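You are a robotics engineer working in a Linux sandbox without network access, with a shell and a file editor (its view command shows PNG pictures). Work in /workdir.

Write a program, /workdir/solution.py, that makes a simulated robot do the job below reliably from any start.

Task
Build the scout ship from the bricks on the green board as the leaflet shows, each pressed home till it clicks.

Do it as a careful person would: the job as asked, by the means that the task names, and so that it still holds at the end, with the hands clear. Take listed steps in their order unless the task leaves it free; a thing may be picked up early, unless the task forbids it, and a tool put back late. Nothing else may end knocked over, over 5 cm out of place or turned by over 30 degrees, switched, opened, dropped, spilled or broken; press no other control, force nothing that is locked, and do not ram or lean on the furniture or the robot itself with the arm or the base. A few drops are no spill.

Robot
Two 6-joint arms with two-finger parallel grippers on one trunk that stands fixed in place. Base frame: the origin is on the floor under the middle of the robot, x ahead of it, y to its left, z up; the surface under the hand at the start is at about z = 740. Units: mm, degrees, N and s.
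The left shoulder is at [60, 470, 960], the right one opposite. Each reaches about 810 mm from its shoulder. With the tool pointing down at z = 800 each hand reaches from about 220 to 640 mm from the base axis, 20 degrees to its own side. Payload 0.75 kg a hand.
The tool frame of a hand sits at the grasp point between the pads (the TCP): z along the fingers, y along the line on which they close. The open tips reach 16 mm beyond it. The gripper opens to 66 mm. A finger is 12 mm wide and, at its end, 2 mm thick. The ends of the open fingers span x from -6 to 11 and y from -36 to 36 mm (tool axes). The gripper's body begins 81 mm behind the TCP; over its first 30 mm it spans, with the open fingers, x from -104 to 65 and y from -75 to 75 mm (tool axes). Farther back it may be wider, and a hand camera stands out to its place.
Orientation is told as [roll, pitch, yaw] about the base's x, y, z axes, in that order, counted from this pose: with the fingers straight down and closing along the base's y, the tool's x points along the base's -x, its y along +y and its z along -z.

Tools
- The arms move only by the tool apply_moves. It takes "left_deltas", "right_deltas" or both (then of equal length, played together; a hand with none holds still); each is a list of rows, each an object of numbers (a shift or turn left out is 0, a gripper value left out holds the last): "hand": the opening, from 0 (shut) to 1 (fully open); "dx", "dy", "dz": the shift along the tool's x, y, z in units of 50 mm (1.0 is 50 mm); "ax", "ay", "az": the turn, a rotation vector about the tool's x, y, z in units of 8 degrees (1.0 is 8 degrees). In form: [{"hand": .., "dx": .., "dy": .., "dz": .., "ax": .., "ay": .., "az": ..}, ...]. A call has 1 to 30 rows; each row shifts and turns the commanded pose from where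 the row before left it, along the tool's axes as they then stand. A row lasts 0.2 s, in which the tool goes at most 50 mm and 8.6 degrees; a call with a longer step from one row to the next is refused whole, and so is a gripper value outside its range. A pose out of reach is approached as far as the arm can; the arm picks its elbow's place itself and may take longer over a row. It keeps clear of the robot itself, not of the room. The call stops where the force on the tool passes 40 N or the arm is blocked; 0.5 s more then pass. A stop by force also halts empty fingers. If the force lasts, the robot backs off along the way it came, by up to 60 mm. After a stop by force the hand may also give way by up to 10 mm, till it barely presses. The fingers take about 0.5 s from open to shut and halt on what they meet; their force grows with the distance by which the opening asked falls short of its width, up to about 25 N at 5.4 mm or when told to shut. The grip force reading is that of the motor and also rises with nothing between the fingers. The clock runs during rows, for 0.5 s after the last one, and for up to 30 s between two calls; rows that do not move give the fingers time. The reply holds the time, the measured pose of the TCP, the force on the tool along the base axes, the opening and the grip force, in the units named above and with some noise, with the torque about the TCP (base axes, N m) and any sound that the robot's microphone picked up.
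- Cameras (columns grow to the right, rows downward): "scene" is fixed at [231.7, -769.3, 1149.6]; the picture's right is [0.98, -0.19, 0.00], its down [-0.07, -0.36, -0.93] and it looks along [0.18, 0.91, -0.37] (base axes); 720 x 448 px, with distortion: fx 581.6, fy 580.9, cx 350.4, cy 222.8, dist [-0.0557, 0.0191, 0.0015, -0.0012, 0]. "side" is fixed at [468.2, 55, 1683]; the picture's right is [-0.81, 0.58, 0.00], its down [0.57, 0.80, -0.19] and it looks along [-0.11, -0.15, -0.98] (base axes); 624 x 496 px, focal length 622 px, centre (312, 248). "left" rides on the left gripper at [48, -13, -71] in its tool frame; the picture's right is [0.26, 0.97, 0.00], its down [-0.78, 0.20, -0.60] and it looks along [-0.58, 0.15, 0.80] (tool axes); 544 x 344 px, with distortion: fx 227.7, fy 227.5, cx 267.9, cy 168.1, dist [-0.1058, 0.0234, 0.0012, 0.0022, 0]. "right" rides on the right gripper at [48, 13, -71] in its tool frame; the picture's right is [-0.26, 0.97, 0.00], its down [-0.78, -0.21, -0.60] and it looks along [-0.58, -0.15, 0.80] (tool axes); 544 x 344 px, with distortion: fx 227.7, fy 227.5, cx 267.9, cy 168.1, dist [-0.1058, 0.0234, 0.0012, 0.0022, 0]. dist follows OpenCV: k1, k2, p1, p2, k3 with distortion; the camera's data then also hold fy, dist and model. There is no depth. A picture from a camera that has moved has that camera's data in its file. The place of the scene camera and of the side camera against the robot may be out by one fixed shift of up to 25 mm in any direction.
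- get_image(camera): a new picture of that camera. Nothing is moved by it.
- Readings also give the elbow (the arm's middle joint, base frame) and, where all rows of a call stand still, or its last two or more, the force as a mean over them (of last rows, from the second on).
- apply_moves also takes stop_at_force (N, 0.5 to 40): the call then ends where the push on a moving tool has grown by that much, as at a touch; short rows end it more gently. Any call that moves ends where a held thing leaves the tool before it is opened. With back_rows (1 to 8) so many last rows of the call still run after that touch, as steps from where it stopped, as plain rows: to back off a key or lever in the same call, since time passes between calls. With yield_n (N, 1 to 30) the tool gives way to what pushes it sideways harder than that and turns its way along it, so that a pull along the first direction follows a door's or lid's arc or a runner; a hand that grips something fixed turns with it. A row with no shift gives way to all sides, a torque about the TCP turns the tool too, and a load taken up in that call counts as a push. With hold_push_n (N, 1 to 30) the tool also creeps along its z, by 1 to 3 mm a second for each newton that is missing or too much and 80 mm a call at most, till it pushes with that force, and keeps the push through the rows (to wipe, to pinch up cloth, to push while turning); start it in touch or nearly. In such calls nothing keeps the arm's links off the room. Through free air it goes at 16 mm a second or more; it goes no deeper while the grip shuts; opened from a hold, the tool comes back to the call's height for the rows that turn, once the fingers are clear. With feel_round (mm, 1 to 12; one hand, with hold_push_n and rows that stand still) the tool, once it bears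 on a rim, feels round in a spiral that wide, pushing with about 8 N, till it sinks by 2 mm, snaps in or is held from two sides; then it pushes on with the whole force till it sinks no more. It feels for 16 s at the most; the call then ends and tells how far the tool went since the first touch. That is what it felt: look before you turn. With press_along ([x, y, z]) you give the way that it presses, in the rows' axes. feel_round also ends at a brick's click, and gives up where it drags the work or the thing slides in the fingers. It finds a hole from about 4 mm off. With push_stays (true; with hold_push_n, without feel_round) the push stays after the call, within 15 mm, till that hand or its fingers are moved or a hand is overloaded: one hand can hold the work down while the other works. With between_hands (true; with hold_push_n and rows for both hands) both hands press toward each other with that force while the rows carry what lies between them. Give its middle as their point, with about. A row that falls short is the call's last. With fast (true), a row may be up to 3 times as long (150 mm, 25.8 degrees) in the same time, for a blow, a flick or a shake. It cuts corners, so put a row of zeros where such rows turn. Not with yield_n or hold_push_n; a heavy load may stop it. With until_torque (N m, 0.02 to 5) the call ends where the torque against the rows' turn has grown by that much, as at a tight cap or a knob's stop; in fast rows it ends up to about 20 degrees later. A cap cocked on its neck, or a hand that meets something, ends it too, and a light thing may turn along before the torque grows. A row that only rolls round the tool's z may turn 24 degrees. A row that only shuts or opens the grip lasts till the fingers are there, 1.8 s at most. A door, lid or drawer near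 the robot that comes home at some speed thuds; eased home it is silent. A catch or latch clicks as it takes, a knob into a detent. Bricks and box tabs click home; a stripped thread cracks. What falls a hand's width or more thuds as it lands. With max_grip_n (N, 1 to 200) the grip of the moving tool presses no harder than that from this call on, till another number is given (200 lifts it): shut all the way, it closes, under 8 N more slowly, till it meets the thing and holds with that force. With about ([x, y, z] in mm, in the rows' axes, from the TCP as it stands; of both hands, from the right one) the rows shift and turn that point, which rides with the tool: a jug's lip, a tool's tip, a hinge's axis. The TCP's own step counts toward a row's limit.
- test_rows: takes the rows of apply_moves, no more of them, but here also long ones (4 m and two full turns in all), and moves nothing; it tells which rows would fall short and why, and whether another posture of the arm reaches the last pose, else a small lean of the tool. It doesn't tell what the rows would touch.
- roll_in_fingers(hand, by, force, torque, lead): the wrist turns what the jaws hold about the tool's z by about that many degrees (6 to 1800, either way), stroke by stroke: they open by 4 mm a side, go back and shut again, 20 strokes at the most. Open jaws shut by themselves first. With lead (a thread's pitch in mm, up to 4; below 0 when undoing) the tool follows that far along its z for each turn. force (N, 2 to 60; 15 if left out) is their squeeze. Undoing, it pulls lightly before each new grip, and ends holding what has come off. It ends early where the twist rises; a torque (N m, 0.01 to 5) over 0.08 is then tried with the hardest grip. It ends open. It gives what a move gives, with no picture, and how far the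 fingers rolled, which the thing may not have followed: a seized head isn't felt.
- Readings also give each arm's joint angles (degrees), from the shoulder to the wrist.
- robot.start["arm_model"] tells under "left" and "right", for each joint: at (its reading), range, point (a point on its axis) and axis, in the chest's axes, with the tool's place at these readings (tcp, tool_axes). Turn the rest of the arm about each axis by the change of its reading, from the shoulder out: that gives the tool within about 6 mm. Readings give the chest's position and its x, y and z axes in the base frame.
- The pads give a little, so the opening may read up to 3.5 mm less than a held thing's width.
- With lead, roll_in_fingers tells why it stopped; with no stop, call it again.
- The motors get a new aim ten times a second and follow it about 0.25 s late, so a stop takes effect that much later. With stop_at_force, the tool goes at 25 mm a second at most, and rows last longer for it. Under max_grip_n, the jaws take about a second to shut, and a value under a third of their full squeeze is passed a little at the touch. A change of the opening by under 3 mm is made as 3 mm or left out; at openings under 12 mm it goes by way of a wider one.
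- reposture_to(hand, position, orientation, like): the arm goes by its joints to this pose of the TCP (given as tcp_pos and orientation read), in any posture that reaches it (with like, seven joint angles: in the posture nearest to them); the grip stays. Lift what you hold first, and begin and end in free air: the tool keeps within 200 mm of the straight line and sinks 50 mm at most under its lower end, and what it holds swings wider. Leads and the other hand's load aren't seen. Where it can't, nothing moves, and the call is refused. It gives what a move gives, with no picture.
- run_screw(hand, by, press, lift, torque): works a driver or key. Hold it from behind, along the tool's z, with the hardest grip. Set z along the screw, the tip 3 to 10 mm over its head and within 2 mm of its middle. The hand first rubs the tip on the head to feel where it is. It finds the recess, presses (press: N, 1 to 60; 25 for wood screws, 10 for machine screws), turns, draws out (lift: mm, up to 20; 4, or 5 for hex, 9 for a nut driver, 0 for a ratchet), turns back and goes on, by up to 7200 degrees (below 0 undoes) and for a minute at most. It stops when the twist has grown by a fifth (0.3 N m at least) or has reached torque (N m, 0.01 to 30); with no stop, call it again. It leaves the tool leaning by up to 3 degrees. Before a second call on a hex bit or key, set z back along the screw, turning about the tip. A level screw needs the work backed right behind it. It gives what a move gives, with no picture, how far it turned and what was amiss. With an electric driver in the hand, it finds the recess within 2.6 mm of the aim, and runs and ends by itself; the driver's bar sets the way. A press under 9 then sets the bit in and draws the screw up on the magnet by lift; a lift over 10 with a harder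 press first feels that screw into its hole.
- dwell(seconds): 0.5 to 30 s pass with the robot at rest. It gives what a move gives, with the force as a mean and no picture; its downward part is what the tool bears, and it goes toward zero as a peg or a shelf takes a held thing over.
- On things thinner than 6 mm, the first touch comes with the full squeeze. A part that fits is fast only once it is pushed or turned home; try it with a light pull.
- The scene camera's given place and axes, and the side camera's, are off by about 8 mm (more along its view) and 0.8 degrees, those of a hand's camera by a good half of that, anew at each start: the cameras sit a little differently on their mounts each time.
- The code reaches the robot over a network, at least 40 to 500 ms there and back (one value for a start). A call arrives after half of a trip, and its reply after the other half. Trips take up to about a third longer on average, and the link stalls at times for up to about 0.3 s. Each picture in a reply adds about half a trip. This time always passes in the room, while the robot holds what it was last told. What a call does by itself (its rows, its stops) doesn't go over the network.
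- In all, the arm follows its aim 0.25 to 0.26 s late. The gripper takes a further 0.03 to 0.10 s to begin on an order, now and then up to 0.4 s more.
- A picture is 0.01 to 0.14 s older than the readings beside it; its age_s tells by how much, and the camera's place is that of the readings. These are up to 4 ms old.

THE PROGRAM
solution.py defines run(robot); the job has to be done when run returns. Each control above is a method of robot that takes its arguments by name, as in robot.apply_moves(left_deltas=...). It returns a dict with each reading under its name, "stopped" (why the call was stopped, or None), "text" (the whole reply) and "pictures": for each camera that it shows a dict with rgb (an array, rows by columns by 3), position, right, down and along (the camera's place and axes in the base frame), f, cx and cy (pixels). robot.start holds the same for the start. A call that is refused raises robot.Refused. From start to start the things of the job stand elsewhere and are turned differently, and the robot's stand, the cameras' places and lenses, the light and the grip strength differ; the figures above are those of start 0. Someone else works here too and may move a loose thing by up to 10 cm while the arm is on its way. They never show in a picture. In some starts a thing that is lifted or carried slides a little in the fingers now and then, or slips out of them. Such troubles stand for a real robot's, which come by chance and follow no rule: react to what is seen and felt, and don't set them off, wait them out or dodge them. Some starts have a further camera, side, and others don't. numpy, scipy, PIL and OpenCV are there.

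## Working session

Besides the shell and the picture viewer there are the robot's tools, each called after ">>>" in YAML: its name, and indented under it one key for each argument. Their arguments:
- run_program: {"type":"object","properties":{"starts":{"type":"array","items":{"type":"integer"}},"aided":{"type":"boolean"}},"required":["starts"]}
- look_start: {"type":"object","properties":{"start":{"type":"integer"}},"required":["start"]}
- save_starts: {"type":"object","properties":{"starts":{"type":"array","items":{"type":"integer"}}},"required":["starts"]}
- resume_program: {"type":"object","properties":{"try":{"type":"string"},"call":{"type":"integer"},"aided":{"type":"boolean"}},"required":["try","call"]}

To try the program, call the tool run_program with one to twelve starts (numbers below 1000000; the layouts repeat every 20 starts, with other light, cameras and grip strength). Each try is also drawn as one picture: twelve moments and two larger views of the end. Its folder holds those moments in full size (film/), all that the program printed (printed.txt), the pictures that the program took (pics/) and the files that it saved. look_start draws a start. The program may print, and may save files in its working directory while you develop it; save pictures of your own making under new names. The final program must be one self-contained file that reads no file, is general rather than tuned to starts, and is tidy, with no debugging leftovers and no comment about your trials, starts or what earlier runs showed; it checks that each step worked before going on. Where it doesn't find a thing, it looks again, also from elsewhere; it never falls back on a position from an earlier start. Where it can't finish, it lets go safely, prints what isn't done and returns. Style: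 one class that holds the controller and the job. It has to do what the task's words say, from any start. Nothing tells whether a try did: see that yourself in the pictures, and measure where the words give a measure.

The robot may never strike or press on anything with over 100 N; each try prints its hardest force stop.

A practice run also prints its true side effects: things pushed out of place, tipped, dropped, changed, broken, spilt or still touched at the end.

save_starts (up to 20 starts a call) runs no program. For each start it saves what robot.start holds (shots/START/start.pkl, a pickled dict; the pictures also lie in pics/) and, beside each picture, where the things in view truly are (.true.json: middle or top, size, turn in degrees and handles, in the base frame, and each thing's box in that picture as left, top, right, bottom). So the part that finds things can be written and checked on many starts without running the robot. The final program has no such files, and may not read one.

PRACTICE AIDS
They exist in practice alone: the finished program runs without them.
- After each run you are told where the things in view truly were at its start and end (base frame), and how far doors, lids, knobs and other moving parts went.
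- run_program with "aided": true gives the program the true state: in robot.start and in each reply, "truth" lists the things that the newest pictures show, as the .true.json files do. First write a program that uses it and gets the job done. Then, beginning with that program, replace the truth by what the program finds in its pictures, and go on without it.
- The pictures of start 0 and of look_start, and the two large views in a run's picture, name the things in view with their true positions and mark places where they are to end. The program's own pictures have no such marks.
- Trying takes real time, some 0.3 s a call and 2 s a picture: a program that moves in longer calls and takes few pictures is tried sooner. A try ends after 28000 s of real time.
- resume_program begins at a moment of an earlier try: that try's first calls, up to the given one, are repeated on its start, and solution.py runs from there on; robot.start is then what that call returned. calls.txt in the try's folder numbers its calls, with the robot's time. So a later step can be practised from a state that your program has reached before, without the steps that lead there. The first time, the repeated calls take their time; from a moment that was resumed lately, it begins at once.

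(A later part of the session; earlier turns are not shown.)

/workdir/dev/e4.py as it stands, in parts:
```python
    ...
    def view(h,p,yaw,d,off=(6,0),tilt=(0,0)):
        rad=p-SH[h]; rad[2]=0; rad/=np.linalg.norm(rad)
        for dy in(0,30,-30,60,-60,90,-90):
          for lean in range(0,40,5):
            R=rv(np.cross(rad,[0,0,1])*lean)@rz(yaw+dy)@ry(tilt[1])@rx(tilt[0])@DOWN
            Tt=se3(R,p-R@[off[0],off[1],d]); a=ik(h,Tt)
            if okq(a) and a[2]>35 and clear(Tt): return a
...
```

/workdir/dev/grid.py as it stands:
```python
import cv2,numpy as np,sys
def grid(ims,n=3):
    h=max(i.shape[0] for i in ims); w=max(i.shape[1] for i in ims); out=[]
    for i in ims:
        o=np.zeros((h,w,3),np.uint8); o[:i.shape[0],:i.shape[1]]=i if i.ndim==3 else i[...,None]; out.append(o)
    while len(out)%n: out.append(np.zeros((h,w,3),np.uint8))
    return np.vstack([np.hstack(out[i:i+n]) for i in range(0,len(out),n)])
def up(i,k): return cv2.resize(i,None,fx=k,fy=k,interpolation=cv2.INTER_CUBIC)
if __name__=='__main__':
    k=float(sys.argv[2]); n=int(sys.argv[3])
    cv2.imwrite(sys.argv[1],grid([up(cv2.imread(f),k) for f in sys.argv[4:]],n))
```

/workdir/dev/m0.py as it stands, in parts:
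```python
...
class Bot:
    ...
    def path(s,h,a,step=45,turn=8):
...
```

View /workdir/view/a.png

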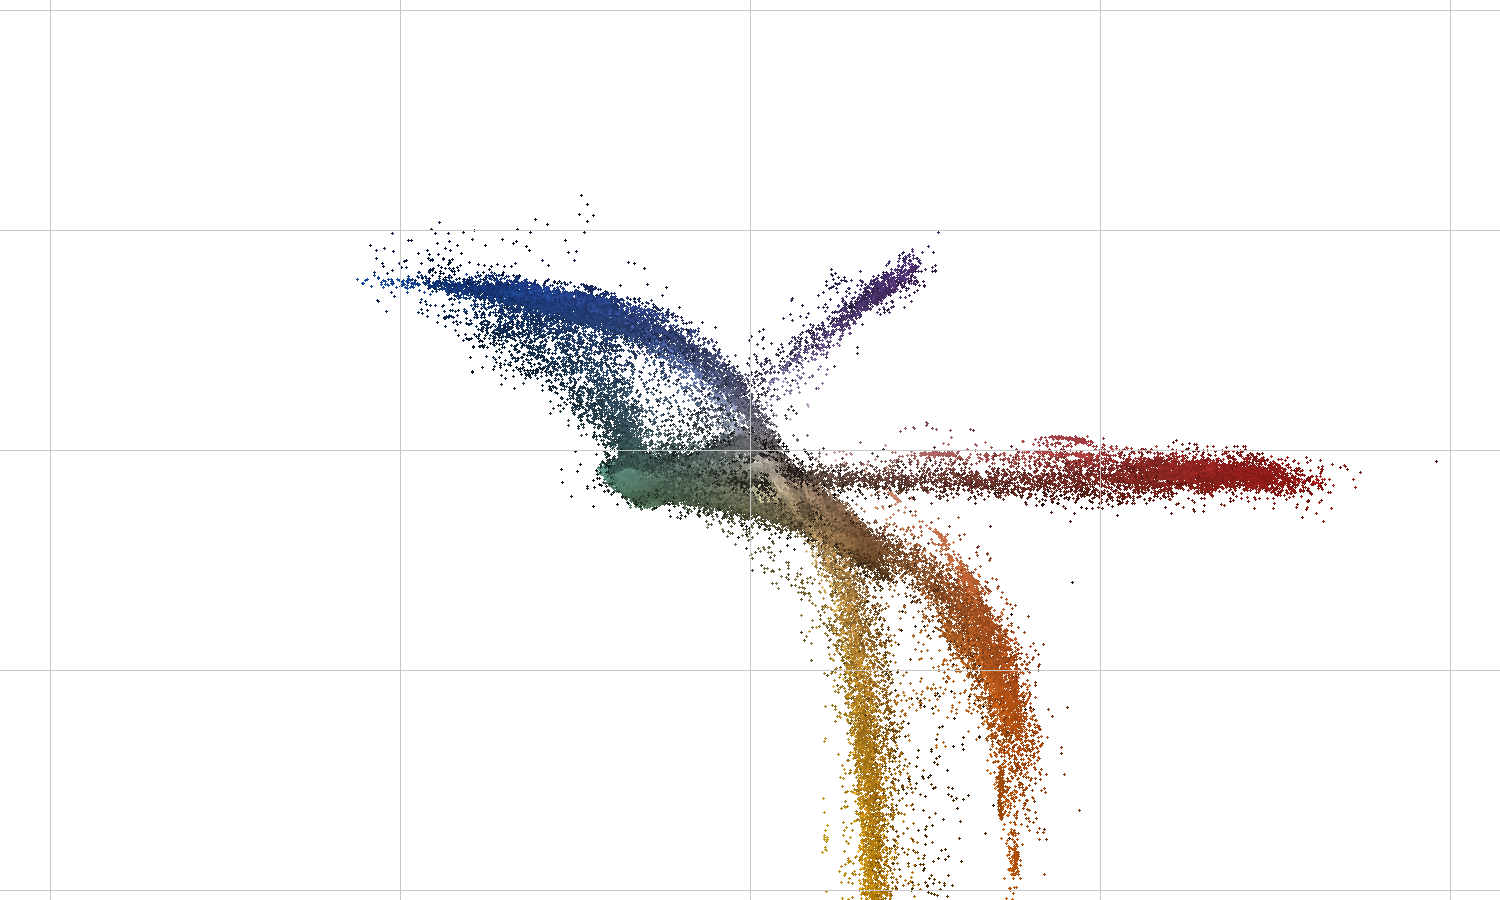

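```bash
mkdir -p /workdir/src; cd /workdir; cat > src/a_geometry.py <<'E'
"""Builds the scout ship from the loose bricks, guided by the two hand cameras.

Units are mm, degrees and N. A pose is a 4 x 4 matrix. A brick's frame lies in the
middle of its underside, with x along its length or the way its slope faces.
"""
from itertools import product
from types import SimpleNamespace as Record

import cv2
import numpy as np
from scipy.spatial.transform import Rotation

# ---------------------------------------------------------------- frames


def turn(vector):
    return cv2.Rodrigues(np.radians(np.array(vector, float)))[0]


def about_x(angle):
    return turn([angle, 0, 0])


def about_y(angle):
    return turn([0, angle, 0])


def about_z(angle):
    return turn([0, 0, angle])


def frame(rotation=np.eye(3), origin=(0, 0, 0)):
    pose = np.eye(4)
    pose[:3, :3], pose[:3, 3] = rotation, origin
    return pose


def shifted(x=0, y=0, z=0):
    return frame(origin=(x, y, z))


def inverse(pose):
    return frame(pose[:3, :3].T, -pose[:3, :3].T @ pose[:3, 3])


def moved(step):
    """The pose made by a shift and a rotation vector."""
    return frame(turn(step[3:]), step[:3])


def step_between(first, second):
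    """The shift and rotation vector that lead from one pose to another, in the first's axes."""
    change = inverse(first) @ second
    return np.r_[change[:3, 3], Rotation.from_matrix(change[:3, :3]).as_rotvec(degrees=True)]


def carry(pose, points):
    return points @ pose[:3, :3].T + pose[:3, 3]


def unit(vectors):
    return vectors / np.maximum(np.linalg.norm(vectors, axis=-1, keepdims=True), 1e-9)


def angle_between(first, second):
    return np.degrees(np.arccos(np.clip(unit(first) @ unit(second), -1, 1)))


def tilt_of(pose):
    return angle_between(pose[:3, 2], UP)


def heading_of(pose):
    return np.degrees(np.arctan2(pose[1, 0], pose[0, 0]))


def box_distance(points, half):
    """Signed distance of points from a box centred on the origin."""
    beyond = np.abs(points[..., :len(half)]) - half
    return np.linalg.norm(np.maximum(beyond, 0), axis=-1) + np.minimum(beyond.max(-1), 0)


UP = np.array([0., 0., 1.])
DOWN = np.diag([-1., 1., -1.])

# ---------------------------------------------------------------- the arms

HANDS = ("left", "right")
SHOULDER = {"left": np.array([60., 470., 960.]), "right": np.array([60., -470., 960.])}
UPPER_ARM, UPPER_ARM_BEND, FOREARM, WRIST_TO_TCP = 305.82, 11.2, 300., 199.8
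MOUNT = {"left": moved([48.05, -12.7, -71.8, -31.15, -23.97, 72.43]),
         "right": moved([48.15, 12.9, -71.1, -25.68, -33.38, 100.8])}
FULL_OPENING, TIP = 66., 16.


def forward(hand, joints):
    base, shoulder, elbow, twist, pitch, roll = joints
    swing = about_z(base)
    forearm = swing @ about_y(shoulder + elbow)
    wrist = UPPER_ARM * swing @ about_y(shoulder + UPPER_ARM_BEND)[:, 2] + FOREARM * forearm[:, 2]
    tool = forearm @ about_z(twist) @ about_y(pitch) @ about_z(roll)
    return frame(tool, SHOULDER[hand] + wrist + WRIST_TO_TCP * tool[:, 2])


def backward(hand, pose):
    """The elbow-up joint angles that reach a pose, or None."""
    wrist = pose[:3, 3] - WRIST_TO_TCP * pose[:3, 2] - SHOULDER[hand]
    span = np.linalg.norm(wrist)
    if not 100 < span < UPPER_ARM + FOREARM:
        return None
    base = np.degrees(np.arctan2(wrist[1], wrist[0]))
    slant = angle_between(wrist, UP)
    squares = UPPER_ARM ** 2 - FOREARM ** 2
    upper = slant - np.degrees(np.arccos((span ** 2 + squares) / (2 * UPPER_ARM * span)))
    fore = slant + np.degrees(np.arccos((span ** 2 - squares) / (2 * FOREARM * span)))
    rest = (about_z(base) @ about_y(fore)).T @ pose[:3, :3]
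    wrist_angles = np.degrees([np.arctan2(rest[1, 2], rest[0, 2]), np.arccos(np.clip(rest[2, 2], -1, 1)),
                               np.arctan2(rest[2, 1], -rest[2, 0])])
    return np.r_[base, upper - UPPER_ARM_BEND, fore - upper + UPPER_ARM_BEND, wrist_angles]


def finger_points(opening, side, heights):
    """Corners of one finger's cross-sections at these distances behind its tip (tool axes)."""
    return np.array([[x, side * (opening / 2 + y), TIP - h] for h in heights
                     for x in (9.43 + .204 * h, -.31 - .36 * h) for y in (.1 * h, 2.2 + .422 * h)])

E
cat > src/b_vision.py <<'E'
# ---------------------------------------------------------------- pictures

MAT_COLOUR = np.array([.70, 1., .865])


def make_view(picture, hand, joints, opening):
    focal = np.array([picture["f"], picture.get("fy", picture["f"])], float)
    return Record(hand=hand, joints=joints, opening=opening, rgb=picture["rgb"].astype(np.float32), focal=focal,
                  centre=np.array([picture["cx"], picture["cy"]], float),
                  lens=np.array(picture.get("dist", np.zeros(5)), float))


def project(view, points):
    """Pixels of points given in the camera's axes."""
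    depth = np.maximum(points[..., 2], 1.)
    x, y = points[..., 0] / depth, points[..., 1] / depth
    r = np.minimum(x * x + y * y, 4)
    k1, k2, p1, p2, k3 = view.lens
    gain = 1 + r * (k1 + r * (k2 + r * k3))
    bent = np.stack([x * gain + 2 * p1 * x * y + p2 * (r + 2 * x * x),
                     y * gain + 2 * p2 * x * y + p1 * (r + 2 * y * y)], -1)
    return bent * view.focal + view.centre


def sight_lines(view, pixels):
    """Unit directions, in the camera's axes, of pixels."""
    flat = ((pixels - view.centre) / view.focal).reshape(-1, 1, 2)
    flat = cv2.undistortPoints(flat, np.eye(3), view.lens).reshape(pixels.shape)
    return unit(np.concatenate([flat, np.ones_like(flat[..., :1])], -1))


def sample(image, pixels, outside=None):
    places = pixels.reshape(-1, pixels.shape[-2], 2).astype(np.float32)
    border = dict(borderMode=cv2.BORDER_REPLICATE) if outside is None else dict(borderValue=outside)
    return cv2.remap(image, places, None, cv2.INTER_LINEAR, **border).reshape(pixels.shape[:-1] + image.shape[2:])


def mat_colour(rgb):
    """Colour of the greenest large patch of a picture, and the share of the picture that it covers."""
    smooth = cv2.blur(rgb, (5, 5))[::2, ::2].reshape(-1, 3)
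    lit = smooth[smooth[:, 1] > 45]
    if len(lit) < 500:
        return MAT_COLOUR * 128, 0.
    green = np.log(lit + 5) @ [-.75, 1, -.25]
    patch = green > np.percentile(green, 96) - .1
    return np.median(lit[patch], 0), patch.sum() / len(smooth) * (np.median(green[patch]) > .08)


def balance(view, mat):
    """Adds maps of redness, blueness, brightness and greenness, freed of the camera's colour cast."""
    level = np.log(cv2.GaussianBlur(view.rgb, (0, 0), .6) * (MAT_COLOUR / mat).astype(np.float32) + .05)
    view.red, view.blue = level[..., 0] - level[..., 1], level[..., 2] - level[..., 1]
    view.green = -.75 * view.red - .25 * view.blue
    view.bright = level.max(-1)
    on_mat = (np.abs(view.green - .27) < .06) & (np.abs(view.blue + .13) < .1)
    if on_mat.sum() > 2000:
        view.bright -= np.median(view.bright[on_mat])


def cover(mask, view, points, margin=2):
    """Paints the outline of a convex body (camera axes) into a mask."""
    outline = cv2.convexHull(np.round(np.clip(project(view, points), -3000, 3000)).astype(np.int32))
    cv2.fillConvexPoly(mask, outline, 1)
    if margin:
        cv2.polylines(mask, [outline], True, 1, 2 * margin)


def finger_mask(view, mount):
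    mask = np.zeros(view.rgb.shape[:2], np.float32)
    for side in (-1, 1):
        cover(mask, view, carry(inverse(mount), finger_points(view.opening, side, (0, 40, 80))))
        knuckle = np.array([[x, side * (view.opening / 2 + y), z]
                            for x, y, z in product((-30, 0, 28), (8, 45), (-26, -50, -75))])
        cover(mask, view, carry(inverse(mount), knuckle))
    return mask


def edge_pixels(view, seen, edges):
    """Pixels of edge samples and their normals, which point away from the body."""
    pixels = project(view, carry(seen, edges.points))
    along = unit(project(view, carry(seen, edges.points + .2 * edges.along)) - pixels)
    normals = along[:, ::-1] * [1, -1]
    outward = project(view, carry(seen, edges.points + .2 * edges.outward)) - pixels
    return pixels, normals * np.where((outward * normals).sum(1) < 0, -1, 1)[:, None]


def strongest_step(image, pixels, normals, reach):
    """Offset and size of the best edge along each normal: a fall of a plain map, any change of a colour one."""
    offsets = np.arange(-reach - 1.5, reach + 1.51, .5)
    across = normals[:, None, None, ::-1] * [1, -1] * np.array([-1., 0., 1.])[:, None]
    profile = sample(image, pixels[:, None, None] + offsets[:, None, None] * normals[:, None, None] + across).mean(2)
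    fall = profile[:, :-4] - profile[:, 4:]
    if fall.ndim == 3:
        fall = np.linalg.norm(fall, axis=-1)
    best, rows = fall[:, 1:-1].argmax(1) + 1, np.arange(len(fall))
    before, peak, after = fall[rows, best - 1], fall[rows, best], fall[rows, best + 1]
    fine = np.clip((before - after) / np.minimum(before - 2 * peak + after, -1e-6), -1, 1) / 4
    return offsets[best + 2] + fine, peak * (peak >= np.maximum(before, after))


def edge_terms(view, image, seen, edges, reach, least, hidden):
    """Normal equations for a step of the pose `seen` (thing in camera) that lays its edges on the picture's."""
    pixels, normals = edge_pixels(view, seen, edges)
    offsets, strength = strongest_step(image, pixels, normals, reach)
    free = sample(hidden, np.stack([pixels, pixels + (offsets + 2)[:, None] * normals,
                                    pixels + (offsets - 2)[:, None] * normals]), 1).max(0) < .1
    nudges = np.concatenate([np.broadcast_to(np.eye(3)[:, None], (3, len(pixels), 3)),
                             np.radians(np.cross(np.eye(3)[:, None], edges.points))])
    slopes = ((project(view, carry(seen, edges.points + .01 * nudges)) - pixels) * normals).sum(-1).T / .01
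    found = free & (strength > least)
    weights = found * edges.weight / (1 + (offsets / (.4 * reach)) ** 2) ** 2
    return Record(matrix=slopes.T @ (slopes * weights[:, None]), vector=slopes.T @ (weights * offsets),
                  free=free.sum(), hits=(found & (np.abs(offsets) < 1)).sum())


def slab_edges(half, thickness, eye, spacing, noise):
    """Samples on the outline of a flat rectangular thing, as seen from `eye` in its frame."""
    points, along, outward = [], [], []
    for axis, side in product((0, 1), (-1, 1)):
        normal, tangent = np.eye(3)[axis] * side, np.eye(3)[1 - axis]
        level = -thickness if eye @ normal > half[axis] else 0
        for t in np.arange(spacing, half[1 - axis], spacing):
            points += [normal * half[axis] + tangent * t * sign + UP * level for sign in (-1, 1)]
            along += [tangent] * 2
            outward += [normal] * 2
    return Record(points=np.array(points), along=np.array(along), outward=np.array(outward), weight=noise ** -2)


def finger_edges(opening):
    """Samples on the outline of both fingertips as the hand's camera sees them (tool axes)."""
    points, along, outward = [], [], []
    for side in (-1, 1):
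        corners = finger_points(opening, side, (0, 28))
        for first, last, count, away in ((0, 2, 7, [0, 0, 1]), (1, 5, 14, [1, side * .3, .4]),
                                         (2, 6, 14, [-1, -side * .3, .4])):
            span = corners[last] - corners[first]
            points += [corners[first] + span * t for t in np.linspace(.15, .85, count)]
            along += [unit(span)] * count
            outward += [away] * count
    return Record(points=np.array(points), along=np.array(along), outward=np.array(outward, float), weight=2.)


def fit_mount(views):
    """The camera's pose in the tool frame, from where the fingertips show; None if they aren't found."""
    nominal, first = MOUNT[views[0].hand], views[0]
    shade = cv2.GaussianBlur(np.clip(first.bright, -1.1, -.2), (0, 0), 1.5)
    shifts = np.stack(np.meshgrid(*[np.arange(-45., 46., 1.5)] * 2), -1).reshape(-1, 1, 2)
    guesses = []
    for depth in range(-20, 21, 4):
        pixels, normals = edge_pixels(first, inverse(nominal @ shifted(z=depth)), finger_edges(first.opening))
        score = (sample(shade, shifts + pixels + 2.5 * normals) - sample(shade, shifts + pixels - 2.5 * normals)).sum(1)
        slide = -shifts[score.argmax(), 0] * (90 - depth) / first.focal
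        guesses.append((score.max(), nominal @ shifted(*slide, depth)))
    mount = max(guesses, key=lambda guess: guess[0])[1]
    prior = np.diag(np.repeat([8., .4], 3) ** -2.)
    for reach in (8, 6, 4, 3, 2, 2, 2):
        terms = [edge_terms(view, -view.rgb.mean(-1), inverse(mount), finger_edges(view.opening), reach, 10,
                            np.zeros_like(view.bright)) for view in views]
        off = step_between(np.eye(4), mount @ inverse(nominal))
        step = np.linalg.solve(sum(t.matrix for t in terms) + prior, sum(t.vector for t in terms) + prior @ off)
        mount = inverse(moved(step)) @ mount
    return mount if sum(t.hits for t in terms) > .5 * sum(t.free for t in terms) else None

E
cat > dev/t1.py <<'E'
import sys,glob,pickle,time; sys.path.insert(0,'dev')
from grid import *
exec(open('src/a_geometry.py').read()+open('src/b_vision.py').read())
np.set_printoptions(precision=2,suppress=True,linewidth=200)
ims=[]
for f in sorted(glob.glob('runs/00[56]_*/log.pkl')):
    A=[e for e in pickle.load(open(f,'rb'))['log'] if e['tag']=='pic']
    for h in HANDS:
        V=[make_view(e['pic'],h,e['q'],e['w']) for e in A if e['h']==h]
        mat,share=mat_colour(V[0].rgb)
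        for v in V: balance(v,mat)
        t=time.time(); O=[v for v in V if v.opening>60]; N=[v for v in V if v.opening<60]
        ms=[fit_mount(vs) for vs in([O[0]],[O[1]],[O[0],N[0]],[O[3],N[1]])]
        print(f[5:17],h,mat,round(share,2),*[None if m is None else step_between(MOUNT[h],m) for m in ms],round(time.time()-t,2))
        if len(ims)<12:
          for v in(O[0],N[0]):
            im=v.rgb[...,::-1].copy(); im[...,2]+=finger_mask(v,ms[2])*70; ims.append(np.clip(im,0,255).astype(np.uint8))
cv2.imwrite('view/a.png',grid(ims,3))
E
python3 dev/t1.py
```

```text
005_start0/l left [114.44 159.8  134.36] 0.18 [ 2.86 -6.67  5.4  -0.1   0.17  0.27] [ 2.99 -6.65  5.36 -0.1   0.1   0.29] [ 2.7  -6.65  5.36 -0.08  0.26  0.29] [ 2.72 -6.65  5.34 -0.08  0.25  0.29] 0.58
005_start0/l right [112.92 123.84  88.72] 0.24 [ 0.76  2.43 -5.97  0.16  0.02 -0.56] [ 0.73  2.51 -6.03  0.19  0.03 -0.58] [ 0.77  2.68 -6.01  0.31  0.   -0.59] [ 0.68  2.71 -6.09  0.31  0.05 -0.59] 0.5
005_start1/l left [ 86.32 117.28  91.12] 0.18 [ 0.23  0.08  9.57 -0.25  0.03  0.16] [ 0.22  0.11  9.51 -0.25  0.05  0.21] [ 0.21  0.03  9.56 -0.28  0.04  0.16] [ 0.07  0.02  9.54 -0.29  0.13  0.19] 0.52
005_start1/l right [101.68 140.68 113.36] 0.23 [ 3.25  2.83  0.41 -0.06 -0.08  0.4 ] [ 3.29  2.91  0.35 -0.03 -0.11  0.39] [ 3.14  2.85  0.34 -0.06 -0.02  0.43] [ 3.19  2.91  0.24 -0.05 -0.04  0.44] 0.51
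005_start2/l left [ 98.56 140.48 124.16] 0.17 [-0.07  0.22  3.93  0.03  0.15 -0.15] [-0.02  0.25  3.9   0.04  0.12 -0.14] [ 0.03  0.31  3.91  0.09  0.11 -0.15] [ 0.02  0.32  3.88  0.09  0.11 -0.13] 0.52
005_start2/l right [110.6  158.44 138.88] 0.21 [ 1.98  2.55  1.83 -0.01  0.02  0.22] [ 1.9   2.55  1.84 -0.01  0.06  0.21] [1.91 2.63 1.86 0.05 0.06 0.24] [1.9  2.66 1.73 0.04 0.08 0.25] 0.5
006_start10/ left [114.96 165.32 150.32] 0.17 [ 1.24 -0.54 -3.22 -0.13  0.14  0.16] [ 1.3  -0.49 -3.32 -0.13  0.11  0.18] [ 1.14 -0.56 -3.27 -0.14  0.19  0.15] [ 1.15 -0.55 -3.3  -0.14  0.18  0.16] 0.52
006_start10/ right [ 87.96 125.6  112.72] 0.24 [-0.98 -0.29 -7.69  0.01 -0.22  0.4 ] [-1.02 -0.26 -7.71  0.02 -0.19  0.4 ] [-0.57 -0.35 -7.66 -0.01 -0.42  0.39] [-0.55 -0.35 -7.7  -0.02 -0.42  0.39] 0.5Traceback (most recent call last):
  File "/workdir/dev/t1.py", line 13, in <module>
    ms=[fit_mount(vs) for vs in([O[0]],[O[1]],[O[0],N[0]],[O[3],N[1]])]
                                                                ~^^^
IndexError: list index out of range
```

View /workdir/view/a.png

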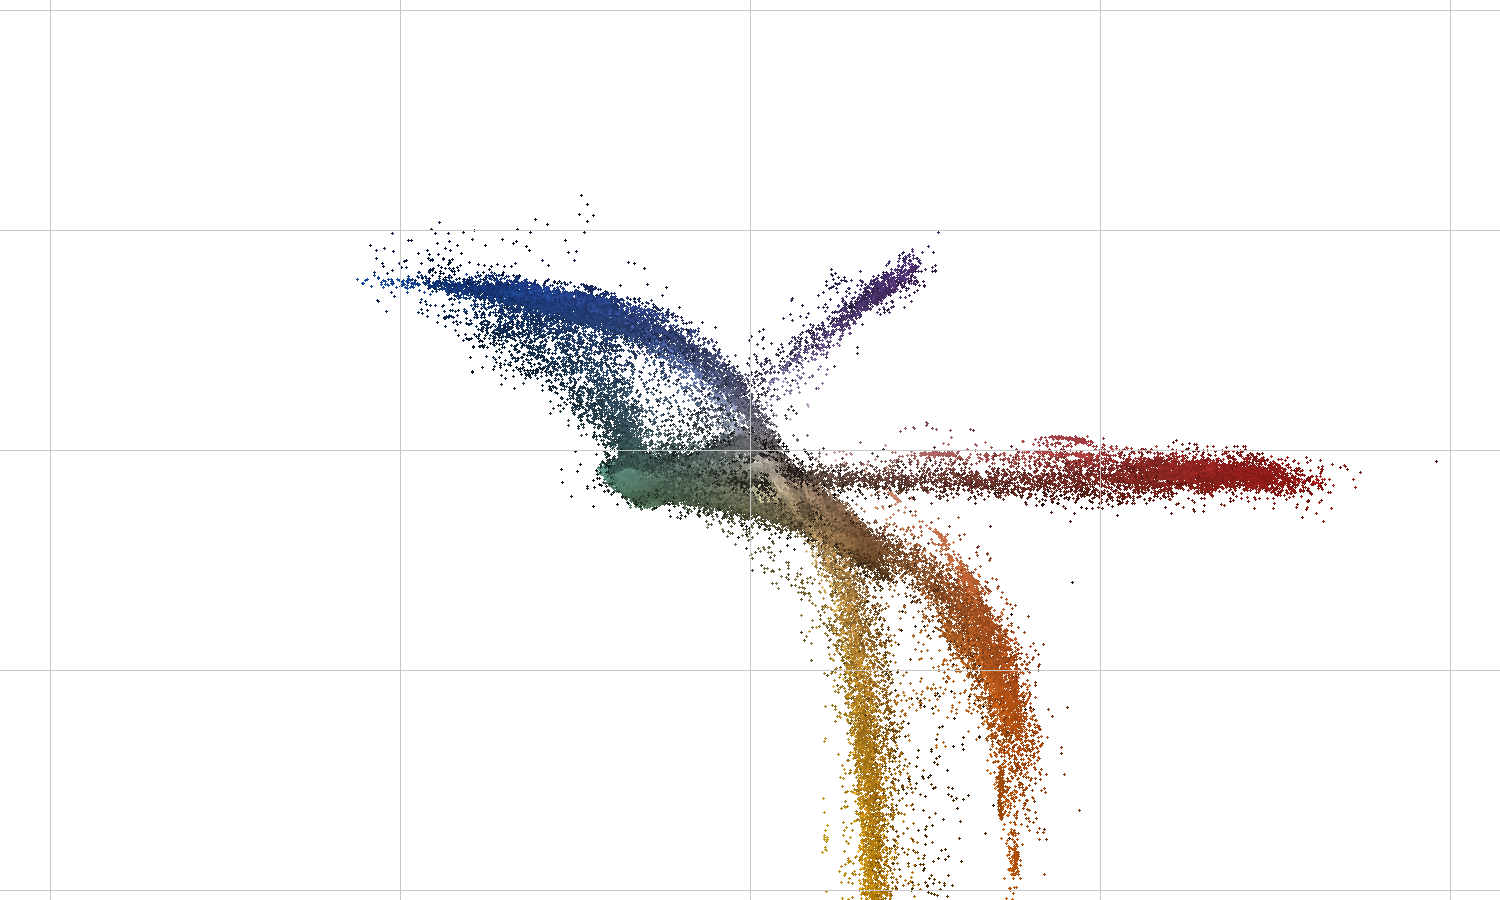

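```bash
cd /workdir; sed -i 's/\[O\[0\]\],\[O\[1\]\],\[O\[0\],N\[0\]\],\[O\[3\],N\[1\]\]/[O[0]],[O[3]],[O[0],N[0]]/' dev/t1.py; python3 dev/t1.py | tail -17
```

```text
006_start10/ right [ 87.96 125.6  112.72] 0.24 [-0.98 -0.29 -7.69  0.01 -0.22  0.4 ] [-0.83 -0.27 -7.74  0.   -0.28  0.39] [-0.57 -0.35 -7.66 -0.01 -0.42  0.39] 0.42
006_start14/ left [ 92.16 134.2  116.2 ] 0.14 [-0.27 -4.49  3.66 -0.02  0.08 -0.31] [-0.25 -4.49  3.51 -0.06  0.05 -0.33] [-0.33 -4.49  3.68 -0.    0.12 -0.3 ] 0.37
006_start14/ right [ 95.   143.68 128.6 ] 0.24 [-5.36 -2.85  5.92 -0.15 -0.01 -0.07] [-5.39 -2.88  5.96 -0.16  0.   -0.08] [-5.38 -2.79  5.89 -0.09 -0.01 -0.06] 0.39
006_start16/ left [ 67.88 110.8  103.2 ] 0.19 [ 2.38  0.73 -6.69  0.18  0.15  0.12] [ 2.31  0.77 -6.82  0.17  0.18  0.12] [ 2.23  0.89 -6.79  0.28  0.23  0.13] 0.39
006_start16/ right [ 75.6  109.52  93.28] 0.22 [-0.34 -0.53  1.55  0.05 -0.02  0.38] [-0.37 -0.49  1.56  0.08 -0.02  0.36] [-0.38 -0.44  1.43  0.12 -0.01  0.39] 0.39
006_start3/l left [106.96 156.   139.12] 0.17 [ 5.43 -5.89  7.43  0.01  0.1  -0.01] [ 5.49 -5.88  7.36 -0.    0.05 -0.02] [ 5.57 -5.8   7.4   0.08  0.03  0.01] 0.39
006_start3/l right [124.56 174.2  147.44] 0.21 [-5.52 -1.59 -4.31  0.   -0.08 -0.13] [-5.57 -1.51 -4.36  0.03 -0.06 -0.15] [-5.57 -1.48 -4.37  0.07 -0.06 -0.12] 0.38
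006_start4/l left [105.68 149.72 127.76] 0.18 [ 2.55 -5.52 -3.36 -0.15 -0.    0.06] [ 2.57 -5.42 -3.42 -0.11  0.01  0.07] [ 2.89 -5.52 -3.26 -0.14 -0.17  0.05] 0.37
006_start4/l right [107.56 155.   133.44] 0.24 [-2.83  3.71 -5.13 -0.01 -0.2   0.05] [-2.79  3.81 -5.28  0.   -0.21  0.04] [-2.69  3.72 -5.04  0.01 -0.27  0.04] 0.36
006_start5/l left [ 96.88 145.28 122.48] 0.17 [ 4.38 -2.47  7.23  0.    0.07 -0.05] [ 4.42 -2.45  7.19 -0.02  0.05 -0.03] [ 4.61 -2.35  7.28  0.08 -0.05 -0.05] 0.36
006_start5/l right [ 92.52 131.96 108.3 ] 0.22 [ 3.1  -3.54 -8.2   0.27 -0.17 -0.16] [ 3.11 -3.5  -8.22  0.28 -0.18 -0.16] [ 3.49 -3.34 -8.1   0.42 -0.38 -0.2 ] 0.35
006_start6/l left [ 81.92 122.64 105.76] 0.16 [ 4.14  2.28 -2.2  -0.19 -0.02  0.3 ] [ 4.11  2.33 -2.27 -0.18 -0.    0.3 ] [ 4.28  2.37 -2.26 -0.14 -0.08  0.31] 0.36
006_start6/l right [ 92.68 135.28 113.08] 0.22 [-1.21  3.2  -1.39  0.05 -0.12  0.45] [-1.22  3.27 -1.44  0.08 -0.11  0.44] [-1.14  3.21 -1.45  0.06 -0.16  0.46] 0.34
006_start7/l left [ 98.44 144.9  121.76] 0.18 [-1.44  0.11  8.93 -0.13  0.17 -0.53] [-1.39  0.13  8.84 -0.15  0.14 -0.54] [-1.36  0.08  8.92 -0.13  0.13 -0.53] 0.35
006_start7/l right [142.6 211.  183.4] 0.26 [ 1.17 -4.32  7.92  0.21 -0.15  0.35] [ 1.22 -4.35  7.9   0.18 -0.17  0.35] [ 1.42 -4.24  7.9   0.29 -0.3   0.34] 0.34
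006_start8/l left [102.88 145.16 122.42] 0.18 [ 1.1  -1.47  3.64 -0.12 -0.02  0.25] [ 1.08 -1.45  3.58 -0.13 -0.    0.26] [ 1.31 -1.33  3.59 -0.03 -0.12  0.25] 0.34
006_start8/l right [106.4  154.04 132.32] 0.24 [-1.23 -1.24 -1.89 -0.17 -0.06 -0.08] [-1.24 -1.18 -1.93 -0.15 -0.06 -0.08] [-1.35 -1.18 -1.96 -0.14  0.   -0.06] 0.36
```

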